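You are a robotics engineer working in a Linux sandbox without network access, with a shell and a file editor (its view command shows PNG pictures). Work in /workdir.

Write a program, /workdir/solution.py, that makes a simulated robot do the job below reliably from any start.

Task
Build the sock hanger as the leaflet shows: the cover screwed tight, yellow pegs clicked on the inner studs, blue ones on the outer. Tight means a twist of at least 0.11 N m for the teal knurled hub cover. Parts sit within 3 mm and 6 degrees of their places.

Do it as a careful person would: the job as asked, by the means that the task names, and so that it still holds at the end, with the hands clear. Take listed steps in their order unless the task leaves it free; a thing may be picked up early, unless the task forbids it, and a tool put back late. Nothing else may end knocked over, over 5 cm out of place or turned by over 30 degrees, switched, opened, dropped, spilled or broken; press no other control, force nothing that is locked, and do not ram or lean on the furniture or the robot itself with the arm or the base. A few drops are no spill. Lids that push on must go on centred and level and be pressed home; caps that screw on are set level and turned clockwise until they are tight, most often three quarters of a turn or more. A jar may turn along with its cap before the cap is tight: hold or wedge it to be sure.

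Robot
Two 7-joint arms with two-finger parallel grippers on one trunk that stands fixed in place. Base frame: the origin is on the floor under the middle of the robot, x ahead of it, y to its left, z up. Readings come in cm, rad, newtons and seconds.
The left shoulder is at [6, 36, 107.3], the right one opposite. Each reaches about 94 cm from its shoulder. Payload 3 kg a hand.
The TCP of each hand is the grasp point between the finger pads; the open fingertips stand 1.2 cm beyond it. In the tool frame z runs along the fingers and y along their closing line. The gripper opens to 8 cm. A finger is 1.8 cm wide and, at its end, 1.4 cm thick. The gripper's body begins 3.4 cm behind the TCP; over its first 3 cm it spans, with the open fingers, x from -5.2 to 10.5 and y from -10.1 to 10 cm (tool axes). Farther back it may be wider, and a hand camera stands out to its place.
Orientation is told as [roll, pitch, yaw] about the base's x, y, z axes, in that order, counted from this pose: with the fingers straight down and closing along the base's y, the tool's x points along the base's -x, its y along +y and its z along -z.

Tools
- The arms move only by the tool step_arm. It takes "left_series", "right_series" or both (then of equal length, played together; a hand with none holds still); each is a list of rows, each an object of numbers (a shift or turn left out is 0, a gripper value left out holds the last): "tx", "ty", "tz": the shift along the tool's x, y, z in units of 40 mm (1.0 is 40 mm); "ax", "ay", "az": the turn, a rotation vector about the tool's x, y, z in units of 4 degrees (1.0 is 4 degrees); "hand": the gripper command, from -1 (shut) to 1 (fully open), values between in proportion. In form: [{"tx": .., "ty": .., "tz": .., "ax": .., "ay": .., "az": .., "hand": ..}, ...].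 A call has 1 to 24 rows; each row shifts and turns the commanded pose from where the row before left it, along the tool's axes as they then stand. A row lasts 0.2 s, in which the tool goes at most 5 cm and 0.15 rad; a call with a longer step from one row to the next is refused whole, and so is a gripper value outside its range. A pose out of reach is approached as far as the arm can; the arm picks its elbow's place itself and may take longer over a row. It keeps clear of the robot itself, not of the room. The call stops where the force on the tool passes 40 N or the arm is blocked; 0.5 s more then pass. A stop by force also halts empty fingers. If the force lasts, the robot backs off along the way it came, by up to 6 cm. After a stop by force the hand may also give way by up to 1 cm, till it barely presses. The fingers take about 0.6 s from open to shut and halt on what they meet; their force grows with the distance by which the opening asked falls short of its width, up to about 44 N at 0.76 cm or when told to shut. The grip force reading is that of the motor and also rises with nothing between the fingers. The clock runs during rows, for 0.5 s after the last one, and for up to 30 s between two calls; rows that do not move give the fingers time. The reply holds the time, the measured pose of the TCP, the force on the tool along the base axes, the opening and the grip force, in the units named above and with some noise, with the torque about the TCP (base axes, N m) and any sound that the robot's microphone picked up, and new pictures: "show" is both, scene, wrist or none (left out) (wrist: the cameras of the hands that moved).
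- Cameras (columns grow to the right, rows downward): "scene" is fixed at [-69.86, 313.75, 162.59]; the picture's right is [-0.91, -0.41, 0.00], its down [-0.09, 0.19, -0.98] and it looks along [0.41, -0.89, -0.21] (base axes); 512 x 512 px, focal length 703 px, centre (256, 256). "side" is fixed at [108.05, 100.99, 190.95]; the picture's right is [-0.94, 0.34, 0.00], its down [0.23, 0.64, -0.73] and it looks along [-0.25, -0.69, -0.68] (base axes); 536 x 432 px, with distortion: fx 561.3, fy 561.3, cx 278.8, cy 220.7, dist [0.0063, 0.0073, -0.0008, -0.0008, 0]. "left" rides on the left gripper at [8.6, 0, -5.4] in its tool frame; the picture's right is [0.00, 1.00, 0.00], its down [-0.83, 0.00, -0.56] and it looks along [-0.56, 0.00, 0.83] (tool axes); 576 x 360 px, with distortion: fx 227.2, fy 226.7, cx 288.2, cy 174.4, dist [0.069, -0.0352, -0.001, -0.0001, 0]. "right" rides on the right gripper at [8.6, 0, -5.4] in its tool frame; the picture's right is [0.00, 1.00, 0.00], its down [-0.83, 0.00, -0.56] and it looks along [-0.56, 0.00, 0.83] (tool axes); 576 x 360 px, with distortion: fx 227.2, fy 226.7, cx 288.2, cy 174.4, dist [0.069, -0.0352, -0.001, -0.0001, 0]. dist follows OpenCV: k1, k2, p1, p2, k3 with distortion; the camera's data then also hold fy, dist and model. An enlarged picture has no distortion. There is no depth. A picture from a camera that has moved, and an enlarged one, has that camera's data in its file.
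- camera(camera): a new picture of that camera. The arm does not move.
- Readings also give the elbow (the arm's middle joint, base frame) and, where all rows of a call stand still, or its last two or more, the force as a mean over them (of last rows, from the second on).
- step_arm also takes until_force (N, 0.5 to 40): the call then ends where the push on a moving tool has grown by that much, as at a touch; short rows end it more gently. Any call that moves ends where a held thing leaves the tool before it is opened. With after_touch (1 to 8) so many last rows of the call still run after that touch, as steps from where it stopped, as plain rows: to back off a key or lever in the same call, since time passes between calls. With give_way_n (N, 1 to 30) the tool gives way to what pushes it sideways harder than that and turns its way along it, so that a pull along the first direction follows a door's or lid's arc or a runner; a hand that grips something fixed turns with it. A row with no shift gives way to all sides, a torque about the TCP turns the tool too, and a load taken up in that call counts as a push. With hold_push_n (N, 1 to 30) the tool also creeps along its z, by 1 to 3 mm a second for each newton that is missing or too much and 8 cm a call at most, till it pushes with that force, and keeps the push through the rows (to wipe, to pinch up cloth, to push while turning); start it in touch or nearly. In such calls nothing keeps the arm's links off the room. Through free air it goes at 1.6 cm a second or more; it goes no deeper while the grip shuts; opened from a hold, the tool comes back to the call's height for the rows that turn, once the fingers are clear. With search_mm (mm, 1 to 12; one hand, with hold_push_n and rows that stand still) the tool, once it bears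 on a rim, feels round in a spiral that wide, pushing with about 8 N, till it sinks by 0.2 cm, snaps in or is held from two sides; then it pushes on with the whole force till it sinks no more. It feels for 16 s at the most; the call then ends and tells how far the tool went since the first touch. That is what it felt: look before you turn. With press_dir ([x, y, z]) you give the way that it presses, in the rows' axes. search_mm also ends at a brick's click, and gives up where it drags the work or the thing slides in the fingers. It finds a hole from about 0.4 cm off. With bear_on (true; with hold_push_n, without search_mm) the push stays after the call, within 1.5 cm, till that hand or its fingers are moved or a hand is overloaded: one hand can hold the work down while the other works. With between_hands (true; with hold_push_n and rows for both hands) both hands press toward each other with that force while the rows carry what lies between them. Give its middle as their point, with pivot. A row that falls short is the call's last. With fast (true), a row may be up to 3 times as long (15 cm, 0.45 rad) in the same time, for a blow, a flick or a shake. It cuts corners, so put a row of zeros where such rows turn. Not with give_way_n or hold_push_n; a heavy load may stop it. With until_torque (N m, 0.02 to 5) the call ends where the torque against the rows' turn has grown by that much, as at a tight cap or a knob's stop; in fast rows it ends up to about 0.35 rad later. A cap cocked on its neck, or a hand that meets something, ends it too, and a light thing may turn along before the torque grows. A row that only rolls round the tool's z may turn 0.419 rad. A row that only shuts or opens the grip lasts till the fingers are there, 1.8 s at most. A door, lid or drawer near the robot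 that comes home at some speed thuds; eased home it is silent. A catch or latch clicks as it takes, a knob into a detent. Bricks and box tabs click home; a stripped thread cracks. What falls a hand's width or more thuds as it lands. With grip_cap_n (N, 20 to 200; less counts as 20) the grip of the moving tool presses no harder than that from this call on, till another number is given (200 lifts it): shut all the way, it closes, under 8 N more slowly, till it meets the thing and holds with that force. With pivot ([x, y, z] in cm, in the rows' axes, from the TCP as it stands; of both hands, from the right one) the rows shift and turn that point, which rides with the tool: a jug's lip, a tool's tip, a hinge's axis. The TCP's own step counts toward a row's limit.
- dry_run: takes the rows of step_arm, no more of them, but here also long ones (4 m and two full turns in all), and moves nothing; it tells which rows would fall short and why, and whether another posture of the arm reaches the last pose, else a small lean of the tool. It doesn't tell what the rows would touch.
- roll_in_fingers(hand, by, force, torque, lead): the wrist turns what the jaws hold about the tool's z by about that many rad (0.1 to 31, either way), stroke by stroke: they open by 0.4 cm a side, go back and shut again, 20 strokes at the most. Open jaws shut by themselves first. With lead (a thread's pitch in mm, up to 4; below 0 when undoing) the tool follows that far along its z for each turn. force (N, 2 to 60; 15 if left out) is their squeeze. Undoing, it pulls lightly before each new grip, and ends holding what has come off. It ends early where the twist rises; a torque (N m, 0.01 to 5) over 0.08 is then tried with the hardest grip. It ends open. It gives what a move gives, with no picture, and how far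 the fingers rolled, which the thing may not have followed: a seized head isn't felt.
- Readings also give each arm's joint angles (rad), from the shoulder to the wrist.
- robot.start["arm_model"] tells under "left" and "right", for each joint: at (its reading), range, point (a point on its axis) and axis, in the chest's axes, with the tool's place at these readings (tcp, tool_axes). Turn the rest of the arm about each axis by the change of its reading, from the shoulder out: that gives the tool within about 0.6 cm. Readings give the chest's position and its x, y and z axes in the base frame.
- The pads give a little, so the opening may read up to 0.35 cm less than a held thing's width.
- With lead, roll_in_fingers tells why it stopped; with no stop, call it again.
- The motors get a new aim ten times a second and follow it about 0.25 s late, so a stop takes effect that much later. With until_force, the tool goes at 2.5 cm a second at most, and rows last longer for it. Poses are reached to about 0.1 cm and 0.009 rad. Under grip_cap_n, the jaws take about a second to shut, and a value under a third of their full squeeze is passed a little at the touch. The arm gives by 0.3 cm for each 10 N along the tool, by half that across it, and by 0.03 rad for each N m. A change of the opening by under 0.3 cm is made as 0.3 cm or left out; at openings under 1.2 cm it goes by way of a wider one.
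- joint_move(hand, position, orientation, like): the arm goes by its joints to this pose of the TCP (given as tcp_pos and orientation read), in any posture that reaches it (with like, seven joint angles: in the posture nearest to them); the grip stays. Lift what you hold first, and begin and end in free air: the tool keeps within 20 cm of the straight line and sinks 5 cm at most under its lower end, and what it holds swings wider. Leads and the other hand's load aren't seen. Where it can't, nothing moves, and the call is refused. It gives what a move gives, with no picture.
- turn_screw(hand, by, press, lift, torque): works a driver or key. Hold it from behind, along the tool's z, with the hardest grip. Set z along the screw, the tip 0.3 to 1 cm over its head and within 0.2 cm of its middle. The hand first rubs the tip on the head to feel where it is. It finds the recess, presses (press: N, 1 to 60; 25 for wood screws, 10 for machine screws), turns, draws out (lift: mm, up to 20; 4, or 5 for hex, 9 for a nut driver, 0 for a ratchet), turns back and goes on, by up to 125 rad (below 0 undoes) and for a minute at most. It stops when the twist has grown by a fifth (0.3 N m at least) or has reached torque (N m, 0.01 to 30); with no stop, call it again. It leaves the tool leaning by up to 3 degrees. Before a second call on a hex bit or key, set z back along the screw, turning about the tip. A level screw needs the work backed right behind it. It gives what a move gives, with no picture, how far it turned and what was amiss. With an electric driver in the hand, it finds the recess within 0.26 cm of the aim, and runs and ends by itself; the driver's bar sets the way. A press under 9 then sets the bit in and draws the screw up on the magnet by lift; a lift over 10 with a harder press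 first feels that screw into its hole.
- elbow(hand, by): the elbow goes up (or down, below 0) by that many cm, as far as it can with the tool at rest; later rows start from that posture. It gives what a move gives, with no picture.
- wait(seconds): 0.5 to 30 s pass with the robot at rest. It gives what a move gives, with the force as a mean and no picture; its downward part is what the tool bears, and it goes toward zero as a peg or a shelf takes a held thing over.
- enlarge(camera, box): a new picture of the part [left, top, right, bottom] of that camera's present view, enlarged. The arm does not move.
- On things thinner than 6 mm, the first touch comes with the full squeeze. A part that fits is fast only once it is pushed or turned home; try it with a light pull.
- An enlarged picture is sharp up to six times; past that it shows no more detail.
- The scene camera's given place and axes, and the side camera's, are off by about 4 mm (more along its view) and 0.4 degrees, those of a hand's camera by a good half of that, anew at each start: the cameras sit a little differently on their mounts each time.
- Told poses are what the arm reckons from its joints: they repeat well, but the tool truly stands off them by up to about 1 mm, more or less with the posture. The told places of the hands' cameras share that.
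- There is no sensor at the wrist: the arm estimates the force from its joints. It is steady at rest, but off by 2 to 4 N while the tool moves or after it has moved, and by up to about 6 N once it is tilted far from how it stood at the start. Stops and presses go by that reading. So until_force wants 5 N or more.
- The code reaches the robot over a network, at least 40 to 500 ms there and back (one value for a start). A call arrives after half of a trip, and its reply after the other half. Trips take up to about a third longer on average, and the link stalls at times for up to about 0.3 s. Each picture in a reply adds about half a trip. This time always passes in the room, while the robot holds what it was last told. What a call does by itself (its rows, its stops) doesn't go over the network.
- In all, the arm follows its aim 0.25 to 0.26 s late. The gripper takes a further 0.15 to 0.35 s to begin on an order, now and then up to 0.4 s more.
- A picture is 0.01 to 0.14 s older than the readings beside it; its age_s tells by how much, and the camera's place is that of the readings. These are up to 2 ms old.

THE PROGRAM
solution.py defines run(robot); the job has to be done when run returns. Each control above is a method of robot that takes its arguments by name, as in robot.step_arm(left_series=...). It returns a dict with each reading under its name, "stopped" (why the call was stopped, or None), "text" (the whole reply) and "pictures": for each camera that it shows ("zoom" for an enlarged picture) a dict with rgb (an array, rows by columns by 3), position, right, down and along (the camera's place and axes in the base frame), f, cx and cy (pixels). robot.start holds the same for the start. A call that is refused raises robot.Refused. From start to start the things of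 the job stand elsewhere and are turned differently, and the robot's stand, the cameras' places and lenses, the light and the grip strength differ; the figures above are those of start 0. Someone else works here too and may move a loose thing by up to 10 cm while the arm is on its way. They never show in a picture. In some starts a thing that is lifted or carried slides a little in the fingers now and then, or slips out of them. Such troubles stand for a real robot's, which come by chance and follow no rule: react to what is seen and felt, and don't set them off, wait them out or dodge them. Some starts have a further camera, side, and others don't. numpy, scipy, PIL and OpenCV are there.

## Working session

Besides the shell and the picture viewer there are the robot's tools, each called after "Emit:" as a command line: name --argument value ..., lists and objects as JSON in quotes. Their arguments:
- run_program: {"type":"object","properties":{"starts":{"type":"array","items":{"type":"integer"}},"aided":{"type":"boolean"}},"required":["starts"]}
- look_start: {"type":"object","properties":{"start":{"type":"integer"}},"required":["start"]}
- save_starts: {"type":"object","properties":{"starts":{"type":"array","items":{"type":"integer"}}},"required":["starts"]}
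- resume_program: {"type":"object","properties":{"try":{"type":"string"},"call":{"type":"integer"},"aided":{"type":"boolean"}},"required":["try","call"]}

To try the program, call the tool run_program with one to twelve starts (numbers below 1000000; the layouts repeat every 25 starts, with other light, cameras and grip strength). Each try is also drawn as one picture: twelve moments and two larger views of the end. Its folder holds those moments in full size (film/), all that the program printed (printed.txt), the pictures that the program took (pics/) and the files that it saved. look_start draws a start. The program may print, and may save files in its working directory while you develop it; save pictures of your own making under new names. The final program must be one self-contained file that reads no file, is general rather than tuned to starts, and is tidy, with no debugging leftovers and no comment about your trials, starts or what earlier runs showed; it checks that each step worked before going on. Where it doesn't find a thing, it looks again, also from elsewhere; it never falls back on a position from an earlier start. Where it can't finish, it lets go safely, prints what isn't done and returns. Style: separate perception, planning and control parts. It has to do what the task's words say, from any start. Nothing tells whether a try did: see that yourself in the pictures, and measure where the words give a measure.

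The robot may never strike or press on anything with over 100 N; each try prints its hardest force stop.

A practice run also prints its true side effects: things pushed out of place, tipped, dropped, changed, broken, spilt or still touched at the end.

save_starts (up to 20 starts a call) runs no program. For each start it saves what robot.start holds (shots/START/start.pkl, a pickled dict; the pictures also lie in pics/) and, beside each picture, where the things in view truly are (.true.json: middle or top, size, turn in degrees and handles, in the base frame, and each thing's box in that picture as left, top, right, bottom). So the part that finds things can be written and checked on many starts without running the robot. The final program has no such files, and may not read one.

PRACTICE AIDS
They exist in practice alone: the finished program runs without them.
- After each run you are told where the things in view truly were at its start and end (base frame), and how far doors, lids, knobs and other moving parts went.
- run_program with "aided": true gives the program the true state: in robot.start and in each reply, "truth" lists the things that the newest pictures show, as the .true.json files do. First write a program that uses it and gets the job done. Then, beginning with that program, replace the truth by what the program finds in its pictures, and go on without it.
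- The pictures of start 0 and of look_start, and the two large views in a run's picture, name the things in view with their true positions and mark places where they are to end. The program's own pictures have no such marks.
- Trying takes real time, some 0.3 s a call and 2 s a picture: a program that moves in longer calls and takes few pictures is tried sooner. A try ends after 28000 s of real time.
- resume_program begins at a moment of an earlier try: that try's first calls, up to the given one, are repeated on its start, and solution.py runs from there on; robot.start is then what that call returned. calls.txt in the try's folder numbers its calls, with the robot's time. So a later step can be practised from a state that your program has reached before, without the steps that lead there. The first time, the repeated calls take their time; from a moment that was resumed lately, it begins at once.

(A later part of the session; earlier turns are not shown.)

```bash
cd /workdir && md5sum solution.py && wc -l solution.py && ls runs | tail -14 && grep -n -i "stop\|force" runs/032_start512/calls.txt | head -20; cat runs/032_start512/printed.txt
```

```text
c594eaeafc04a0d986f6674cfef1dbce  solution.py
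2477 solution.py
031_start737
031_start740
032_start512
032_start513
032_start514
032_start515
032_start516
032_start517
032_start518
032_start519
032_start520
032_start521
032_start522
032_start523
Looking the table over again: the arm part is not where it was.
Looking the table over again: the cover part is not where it was.
The sock hanger is built.
```

```bash
cd /workdir && ls runs/032_start512 runs/032_start512/film && head -20 runs/032_start512/calls.txt && wc -l runs/032_start512/calls.txt
```

```text
runs/032_start512:
calls.txt
film
film.png
pics
printed.txt
solution.py

runs/032_start512/film:
00_0s.png
01_43s.png
02_105s.png
03_152s.png
04_224s.png
05_316s.png
06_493s.png
07_676s.png
08_834s.png
09_978s.png
10_1206s.png
11_1348s.png
1 2.5 s step_arm
2 8.0 s step_arm
3 8.2 s camera
4 9.9 s step_arm
5 10.2 s camera
6 14.6 s step_arm
7 18.7 s step_arm
8 19.0 s camera
9 20.8 s step_arm
10 21.1 s camera
11 30.1 s step_arm
12 32.0 s step_arm
13 32.2 s enlarge
14 35.8 s step_arm
15 36.1 s enlarge
16 39.5 s step_arm
17 39.8 s enlarge
18 43.3 s step_arm
19 43.6 s enlarge
20 46.0 s step_arm
710 runs/032_start512/calls.txt
```

View /workdir/runs/032_start512/film.png

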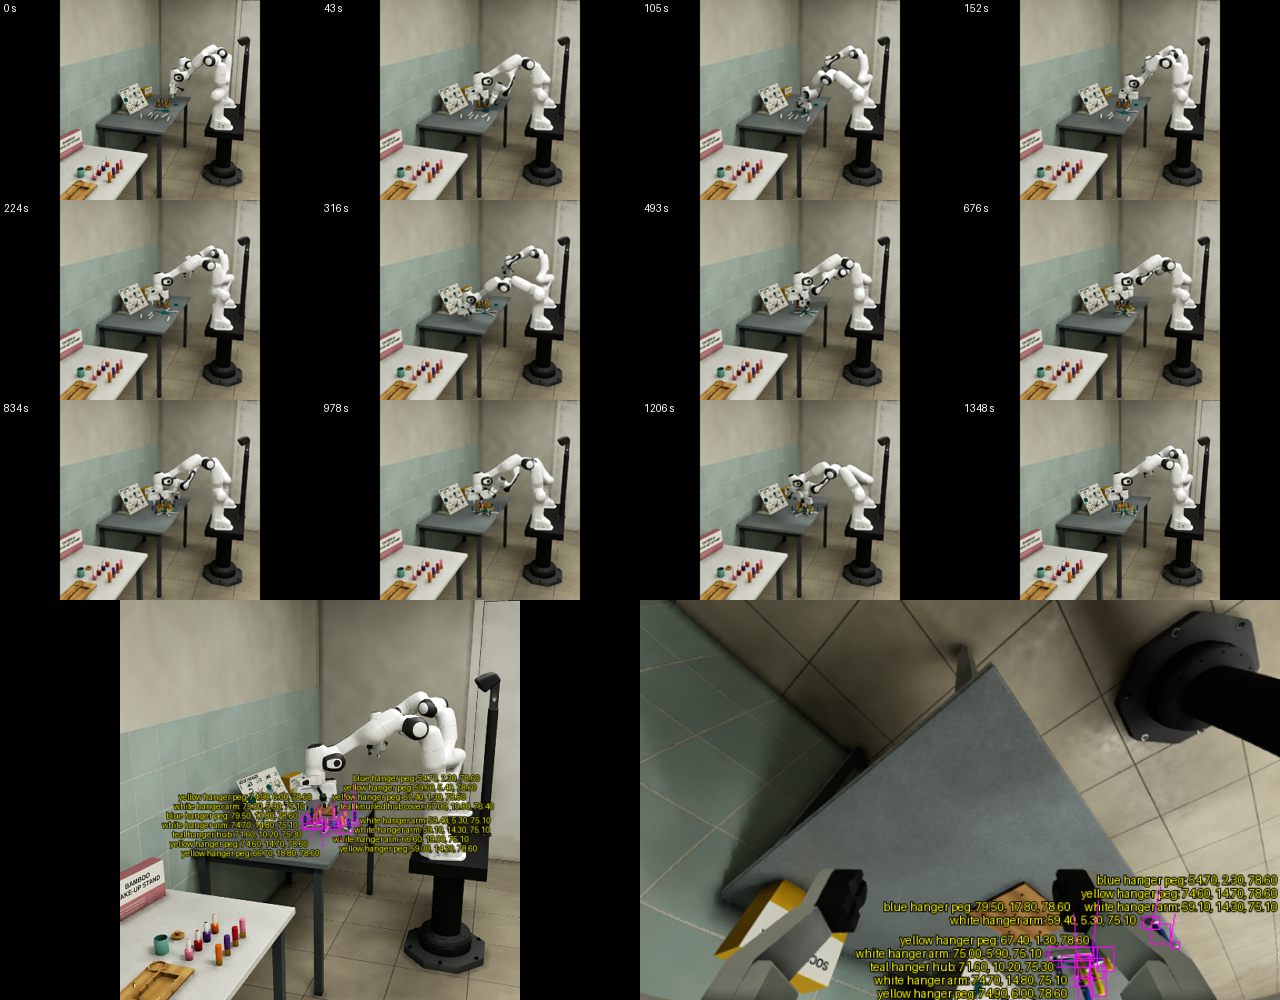

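```bash
cd /workdir; ls src; wc -l src/*
```

```text
00_head.py
10_geometry.py
20_shapes_core.py
25_parts.py
30_view.py
35_fit.py
40_survey.py
42_bench.py
45_plan.py
50_control.py
55_handling.py
60_job.py
    17 src/00_head.py
    82 src/10_geometry.py
   131 src/20_shapes_core.py
   147 src/25_parts.py
    93 src/30_view.py
   127 src/35_fit.py
   360 src/40_survey.py
   159 src/42_bench.py
   510 src/45_plan.py
   191 src/50_control.py
   313 src/55_handling.py
   347 src/60_job.py
  2477 total
```

```bash
cd /workdir && ls runs/032_start512/pics | tail -12; tail -30 runs/032_start512/calls.txt; cat src/60_job.py
```

```text
747_zoom.json
747_zoom.png
757_zoom.json
757_zoom.png
760_right.json
760_right.png
762_right.json
762_right.png
766_left.json
766_left.png
768_left.json
768_left.png
681 1284.8 s step_arm
682 1289.0 s step_arm
683 1292.8 s step_arm
684 1293.0 s enlarge
685 1294.8 s step_arm
686 1296.3 s step_arm
687 1297.9 s step_arm
688 1302.2 s step_arm
689 1302.5 s enlarge
690 1306.2 s step_arm
691 1308.8 s step_arm
692 1310.2 s step_arm
693 1311.6 s step_arm
694 1313.2 s step_arm
695 1314.7 s step_arm
696 1316.3 s step_arm
697 1319.7 s step_arm
698 1323.1 s step_arm
699 1323.3 s enlarge
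700 1325.2 s step_arm
701 1327.9 s step_arm
702 1328.2 s camera
703 1330.0 s step_arm
704 1330.3 s camera
705 1334.6 s step_arm
706 1339.0 s step_arm
707 1339.2 s camera
708 1341.1 s step_arm
709 1341.3 s camera
710 1348.3 s step_arm
# ============================================================================
# The job
# ============================================================================


class Assembly(Handler):
    """The steps of the leaflet, each checked before the next one begins."""

    # So many steps, and so many mishaps among them, may pass without a further part being fitted.
    PATIENCE, MOST_SETBACKS = 45, 15
    # Where to aim beside the seen place of a pin or stud, one try after the other.
    MISSES = ((0, 0, 0), (0, 0, 0), (0.15, 0, 0), (-0.15, 0, 0), (0, 0.15, 0), (0, -0.15, 0))
    # Strokes on the cover, as (angle, press, twist at which to stop). Long ones run it down till it is just short of
    # its seat and the firm one tightens it. The proving one must then drag the hub round on the table, which under
    # that press takes about twice the twist that is asked for.
    LONG, FIRM, PROVING = (5.1, 12.0, 0.7), (1.2, 24.0, 0.24), (0.3, 18.0, 0.7)
    RUN_DOWN = 2 * math.pi * THREAD_TURNS - 0.5
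    # By what angle a peg may be off, and an arm: at first, and when straightening does no better.
    PEG_LIMIT, SKEW_LIMITS = math.radians(2.5), np.radians([1.0, 1.4, 2.5])

    def __init__(self, robot):
        super().__init__(robot)
        self.informed = self.sited = self.tight = self.inspected = False
        self.turned, self.anchor, self.idle = 0.0, None, 0
        self.remedies = [self.shove, self.make_room]

    def advance(self):
        """Does the next thing that is to be done."""
        bench = self.bench
        uncalibrated = [hand for hand in self.rig.hands if not hand.calibrated]
        if not self.informed:
            self.recover()
        elif uncalibrated:
            self.calibrate(uncalibrated[-1])
            self.informed = len(uncalibrated) > 1
        elif bench.hunches:
            self.examine(bench.hunches[0])
        elif not any(map(self.set_aside, bench.strays())):
            self.build()

    def build(self):
        """Does the next bit of the leaflet."""
        bench = self.bench
        colours = list(filter(bench.vacant, STUDS))
        if not self.sited or not self.workable():
            self.site_hub()
        elif bench.vacant("arm"):
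            self.fit_arm()
        elif bench.vacant("cover"):
            self.fit_cover()
        elif self.turned < self.RUN_DOWN:
            self.run_down()
        elif not self.tight:
            self.tighten()
        elif colours:
            self.fit_peg(colours[0])
        else:
            self.inspect()

    def work(self):
        """Goes on till the hanger is built or nothing helps any more."""
        most = 0
        while self.undone() and self.idle < self.PATIENCE and self.setbacks < self.MOST_SETBACKS:
            try:
                self.advance()
            except (Mishap, ValueError, cv2.error) as mishap:
                print(f"Looking the table over again: {mishap}.")
                self.informed, self.setbacks = False, self.setbacks + 1
                for hand in self.rig.hands:
                    hand.misgivings[hand.last_grip] += 1.5
            done, self.idle = len(self.bench.filled) + self.tight, self.idle + 1
            if done > most:
                most, self.idle, self.setbacks = done, 0, 0
                for hand in self.rig.hands:
                    hand.misgivings.clear()

    def recover(self):
        """Frees the hands and finds out how everything lies."""
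        for hand in self.rig.hands:
            if hand.load:
                self.unload(hand)
        self.take_stock()
        self.informed = True

    def finish(self):
        """Lets go of anything that is still held and takes the hands away."""
        for hand in sorted(self.rig.hands, key=lambda hand: abs(hand.position[1]), reverse=True):
            with contextlib.suppress(Mishap):
                if hand.load:
                    self.set_down(hand)
                self.park(hand)

    def undone(self):
        names = {"arm": "arms", "cover": "cover", "yellow": "yellow pegs", "blue": "blue pegs"}
        counts = {name: len(self.bench.vacant(kind)) for kind, name in names.items()}
        items = [f"{name} ({count} not fitted)" for name, count in counts.items() if count]
        return items + ["tightening the cover"] * (not self.tight) + ["the last check"] * (not self.inspected)

    # Getting at parts

    def take_part(self, kind):
        """Takes the loose part that is easiest to fit; returns the plan, or None if none can go straight home."""
        bench, hand = self.bench, self.fitter(kind)
        if not bench.supply(kind):
            raise Mishap(f"no {kind} part is to be seen")
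        return self.take(lambda: cheapest(plan_fitting(bench, hand, thing) for thing in bench.supply(kind)))

    def fetch(self, things):
        """Lays one of these things at a better place, or else frees one, trying the remedies by turns."""
        if any(map(self.set_aside, things)):
            return
        self.remedies.reverse()
        if not any(remedy(thing) for remedy in self.remedies for thing in things):
            raise Mishap("a part cannot be taken where it lies")

    def make_room(self, thing, depth=2):
        """Moves what keeps the hands from a part, or else what is in the way of that; tells whether there was a way."""
        bench = self.bench
        others = hindrances(bench, self.rig.hands, thing)
        loose = [other for other in others if other is not bench.hub]
        if any(map(self.set_aside, loose)) or depth and any(self.make_room(other, depth - 1) for other in loose):
            return True
        if bench.hub not in others or not self.carry_hanger(plan_shelters(bench, thing)):
            return False
        self.sited = False
        if thing in bench.loose:
            self.set_aside(thing)
        return True

    def check_seat(self, thing, view):
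        """The pose of a part as the picture shows it, which has to be sitting in its place."""
        sighting = SEATED[thing.kind]
        fit = sighting.fit(thing.shape, thing.pose, view, np.eye(4), self.bench.blockers(thing))
        distance, angle = gap(thing.pose, fit.pose)
        if fit.support < sighting.least or max(distance / 3, angle) > (0.25 if thing.kind in STUDS else 0.1):
            raise Mishap(f"the {thing.kind} part does not sit in its place")
        return fit.pose

    # Step 1: the hub

    def workable(self):
        """Whether the hands can do the rest of the work with the hub where it is."""
        bench, left, right = self.bench, self.rig.left.reach, self.rig.right.reach
        return site_cost(bench, left, right, bench.hub.pose, standing_room(bench)) < math.inf

    def site_hub(self):
        """Puts the hub where both hands can work on it."""
        bench = self.bench
        site = plan_site(bench, self.rig.left.reach, self.rig.right.reach)
        if site is None:
            raise Mishap("there is no room for the hanger")
        bench.site, things = site, obstacles(bench, site)
        self.sited = not things and self.carry_hanger([(site, 0.0, None)])
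        if not self.sited:
            self.fetch(things or bench.crowd())

    # Step 2: the arms

    def fit_arm(self):
        bench, hub = self.bench, self.bench.hub
        plan = self.take_part("arm")
        if plan is None:
            self.fetch(bench.crowd() or sorted(bench.supply("arm"), key=lambda arm: arm.middle[0]))
            return
        hand, spoke = plan.hand, plan.spoke
        self.travel(hand, hand.tool_for(shifted(bench.seat("arm", spoke), z=1.35)))
        for miss in self.MISSES:
            self.locate(hub, hand.close_up(hub.corners, 0), self.locate_load(hand))
            if inverse(hand.load.held)[0, 3] < HUB_RADIUS - PIN_CIRCLE + FINGER_HALF + 0.05:
                raise Mishap("the arm is held too near its hole")
            if self.drop_on_pin(hand, bench.seat("arm", spoke) @ frame(miss)):
                break
        else:
            raise Mishap("the arm does not go onto its pin")
        self.let_go(hand, 4)
        arm = Thing("arm", bench.seat("arm", spoke))
        view = hand.close_up(np.vstack([hub.corners, arm.corners]), 0)
        self.locate(hub, view, placed([arm]))
        self.check_seat(Thing("arm", bench.seat("arm", spoke)), view)
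        bench.filled.add(("arm", spoke))

    def drop_on_pin(self, hand, seat):
        """Lowers the held arm onto its pin; if it stays on top, lifts it again and says so."""
        hand.settle(shifted(seat, z=1.1))
        start = hand.load_pose[2, 3] - seat[2, 3]
        hand.nudge(z=0.55 - start, step=1)
        self.check_grip(hand)
        if hand.load_pose[2, 3] - seat[2, 3] > 0.76:
            hand.nudge(z=0.8, step=1)
            return False
        hand.nudge(z=-0.52, step=0.3)
        return True

    # Step 3: the cover

    def wound_back(self, hand, height, angle):
        """The tool's pose over the hub, with the wrist wound back for a clockwise turn by that angle."""
        point = self.bench.hub.pose[:3, 3] + (height + KNOB_HOLD) * UP
        return tool_pose(point, hand.reach.middle_yaw(point) + max(angle / 2, 1.5))

    def fit_cover(self):
        bench, hub = self.bench, self.bench.hub
        plan = self.take_part("cover")
        if plan is None:
            self.fetch(bench.supply("cover"))
            return
        hand = plan.hand
        tool = self.wound_back(hand, 5.3, self.LONG[0])
        self.travel(hand, shifted(tool, *(5 * heading(tool_angles(tool)[0]))))
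        self.locate(hub, hand.close_up(hub.corners, 0), self.locate_load(hand))
        top = flat_frame(*hub.pose[:3, 3] + (POST_TOP + 0.3) * UP, yaw_of(hand.load_pose))
        hand.move(hand.tool_for(shifted(top, z=1)))
        hand.settle(top)
        hand.nudge(z=THREAD_START - 0.15 - (hand.load_pose[2, 3] - hub.pose[2, 3]), step=0.4)
        self.check_grip(hand)
        if hand.load_pose[2, 3] - hub.pose[2, 3] > THREAD_START + 0.35:
            hand.nudge(z=2)
            raise Mishap("the cover does not go onto the post")
        bench.filled.add(("cover", 0))
        self.turned, self.tight = 0.0, False
        self.run_down()

    def turn_cover(self, *strokes):
        """Turns the cover in one grip while pressing down, which holds the hub fast on the table."""
        hand = self.fitter("cover")
        if not hand.load:
            self.travel(hand, self.wound_back(hand, THREAD_START + 2.2, strokes[0][0]), knob_grip(0).opening)
            cover = self.locate_cover(hand.close_up(self.bench.hub.corners, 0.5))
            self.close_on(hand, cover, knob_grip(tool_angles(hand.pose)[0]))
            # Were the hub left to creep, the loose arms would trail behind it.
            hand.nudge(*np.clip(self.anchor - cover.pose[:2, 3], -0.3, 0.3))
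        for stroke in strokes:
            hand.screw(*stroke)
        self.check_grip(hand)
        self.let_go(hand, 1.2)

    def run_down(self):
        if not self.turned:
            self.anchor = self.bench.hub.pose[:2, 3]
        angle = min(self.LONG[0], self.RUN_DOWN + 0.01 - self.turned)
        self.turn_cover((angle, *self.LONG[1:]))
        self.turned += angle

    def tighten(self):
        """Turns the cover on; it is tight once the hub is seen to have turned along."""
        bench = self.bench
        if bench.crowd():
            self.fetch(bench.crowd())
            return
        self.overview()
        for _ in range(16):
            before = yaw_of(bench.hub.pose)
            self.turn_cover(self.FIRM, self.PROVING)
            self.overview()
            self.tight = wrap(before - yaw_of(bench.hub.pose)) > self.PROVING[0] / 2
            if self.tight:
                return
        raise Mishap("the cover does not get tight")

    # Steps 4 and 5: the pegs

    def fit_peg(self, colour):
        bench, hand = self.bench, self.fitter(colour)
        plan = self.take_part(colour)
        if plan is None:
            pose = plan_turn(bench, hand, colour)
            if pose is None or not self.carry_hanger([(pose, 0.0, None)]):
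                self.fetch(bench.crowd() or bench.supply(colour))
            return
        arm = Thing("arm", bench.seat("arm", plan.spoke))
        on_arm, under_arm = inverse(arm.pose) @ plan.goal, inverse(arm.pose) @ bench.hub.pose
        self.travel(hand, hand.tool_for(shifted(plan.goal, z=2.2)))
        for miss in self.MISSES:
            around = apply(arm.pose @ on_arm, box(-3.5, 3.5, -1, 1, -ARM_SIDE, 0))
            self.locate(arm, hand.close_up(around), self.locate_load(hand))
            bench.hub.pose = arm.pose @ under_arm
            if self.snap_on(hand, arm.pose @ on_arm @ frame(miss)):
                break
        else:
            raise Mishap("the peg does not click onto its stud")
        self.let_go(hand)
        self.set_upright(plan, Thing(colour, arm.pose @ on_arm))

    def set_upright(self, plan, peg):
        """Checks a peg that has clicked; if it leans or is turned on its stud, takes it again and rights it."""
        hand = plan.hand
        for _ in range(3):
            seen = self.check_seat(peg, hand.close_up(peg.corners, 1.0))
            self.bench.filled.add((peg.kind, plan.spoke))
            if gap(peg.pose, seen)[1] < self.PEG_LIMIT:
                return
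            self.close_on(hand, Thing(peg.kind, seen), plan.grip)
            hand.move(hand.tool_for(frame(seen[:3, 3], peg.pose[:3, :3])), step=0.5)
            self.let_go(hand)

    def snap_on(self, hand, seat):
        """Presses the held peg onto its stud till it clicks; if it does not, lifts it again and says so."""
        hand.settle(shifted(seat, z=1.2))
        aim = hand.load_pose[2, 3] - seat[2, 3]
        for depth in np.arange(-0.35, -1.4, -0.15):
            hand.nudge(z=depth - aim, step=0.25)
            aim, clicked = depth, self.rig.heard("snap")
            if clicked or hand.push > 26:
                break
        hand.nudge(z=hand.load_pose[2, 3] - seat[2, 3] - aim)
        self.check_grip(hand)
        if not clicked:
            hand.move(hand.tool_for(shifted(seat, z=2.2)), step=1)
        return clicked

    # The last check

    def inspect(self):
        """Looks the hanger over: arms that lie askew are straightened, what is out of place counts as not fitted."""
        bench = self.bench
        self.overview()
        spokes = bench.askew(self.SKEW_LIMITS[len(self.SKEW_LIMITS) * self.idle // self.PATIENCE])
        plan = cheapest(plan_straightening(bench, self.rig.hands, spoke) for spoke in spokes)
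        if plan:
            self.straighten(plan)
        elif not spokes:
            self.take_stock()
            self.inspected = not any(map(bench.vacant, FIT_GRIPS))
        elif not self.carry_hanger(plan_sideways(bench, spokes)):
            raise Mishap("the hanger cannot be turned")

    def straighten(self, plan):
        """Guides an arm to the middle of its channel by its outer peg while the other hand holds the hub."""
        hand, peg, grip = plan.hand, plan.thing, plan.grip
        helper = next(other for other in self.rig.hands if other is not hand)
        with self.hub_held(helper, yaw_of(peg.pose)):
            self.travel(hand, shifted(grip.at_start(peg), z=self.HOVER), grip.opening)
            seen = self.check_seat(peg, hand.close_up(peg.corners, 1.0))
            tool = grip.at_goal(shifted(plan.goal, *(seen - peg.pose)[:3, 3]))
            if hand.move(shifted(tool, z=self.HOVER), tool, step=1.5, until_force=11):
                hand.open(0)
                hand.open(grip.opening)
            hand.move(shifted(hand.pose, z=self.HOVER), step=2)


def run(robot):
    job = Assembly(robot)
    try:
        job.work()
    finally:
        job.finish()
        print(f"Not done: {', '.join(job.undone())}." if job.undone() else "The sock hanger is built.")
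```

```bash
cd /workdir && cat dev/mont.py; for s in 512 513 514 515 516 517 518 519 520 521 522 523; do ls runs/032_start$s/pics/*_zoom.png | sort -t/ -k4 -n | tail -1; done > /tmp/last.txt; cat /tmp/last.txt; python3 dev/mont.py /tmp/m032.png 3 0.8 $(cat /tmp/last.txt)
```

```text
import sys, cv2, numpy as np
# mont.py out cols scale [r] files...
out=sys.argv[1]; cols=int(sys.argv[2]); sc=float(sys.argv[3]); fs=sys.argv[4:]
rot = fs[0]=='r'
if rot: fs=fs[1:]
ims=[cv2.imread(f) for f in fs]
if rot: ims=[i[::-1,::-1].copy() for i in ims]
ims=[cv2.resize(i,None,fx=sc,fy=sc,interpolation=cv2.INTER_CUBIC if sc>1 else cv2.INTER_AREA) for i in ims]
H=max(i.shape[0] for i in ims); W=max(i.shape[1] for i in ims)
rows=(len(ims)+cols-1)//cols
M=np.zeros((rows*H,cols*W,3),np.uint8)
for k,i in enumerate(ims):
    y=(k//cols)*H; x=(k%cols)*W
    M[y:y+i.shape[0],x:x+i.shape[1]]=i
    cv2.putText(M,fs[k].split('/')[-1][:-4],(x+3,y+14),0,0.45,(0,0,255),1)
cv2.imwrite(out,M)
runs/032_start512/pics/757_zoom.png
runs/032_start513/pics/541_zoom.png
runs/032_start514/pics/615_zoom.png
runs/032_start515/pics/632_zoom.png
runs/032_start516/pics/696_zoom.png
runs/032_start517/pics/754_zoom.png
runs/032_start518/pics/808_zoom.png
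runs/032_start519/pics/682_zoom.png
runs/032_start520/pics/766_zoom.png
runs/032_start521/pics/660_zoom.png
runs/032_start522/pics/687_zoom.png
runs/032_start523/pics/636_zoom.png
```

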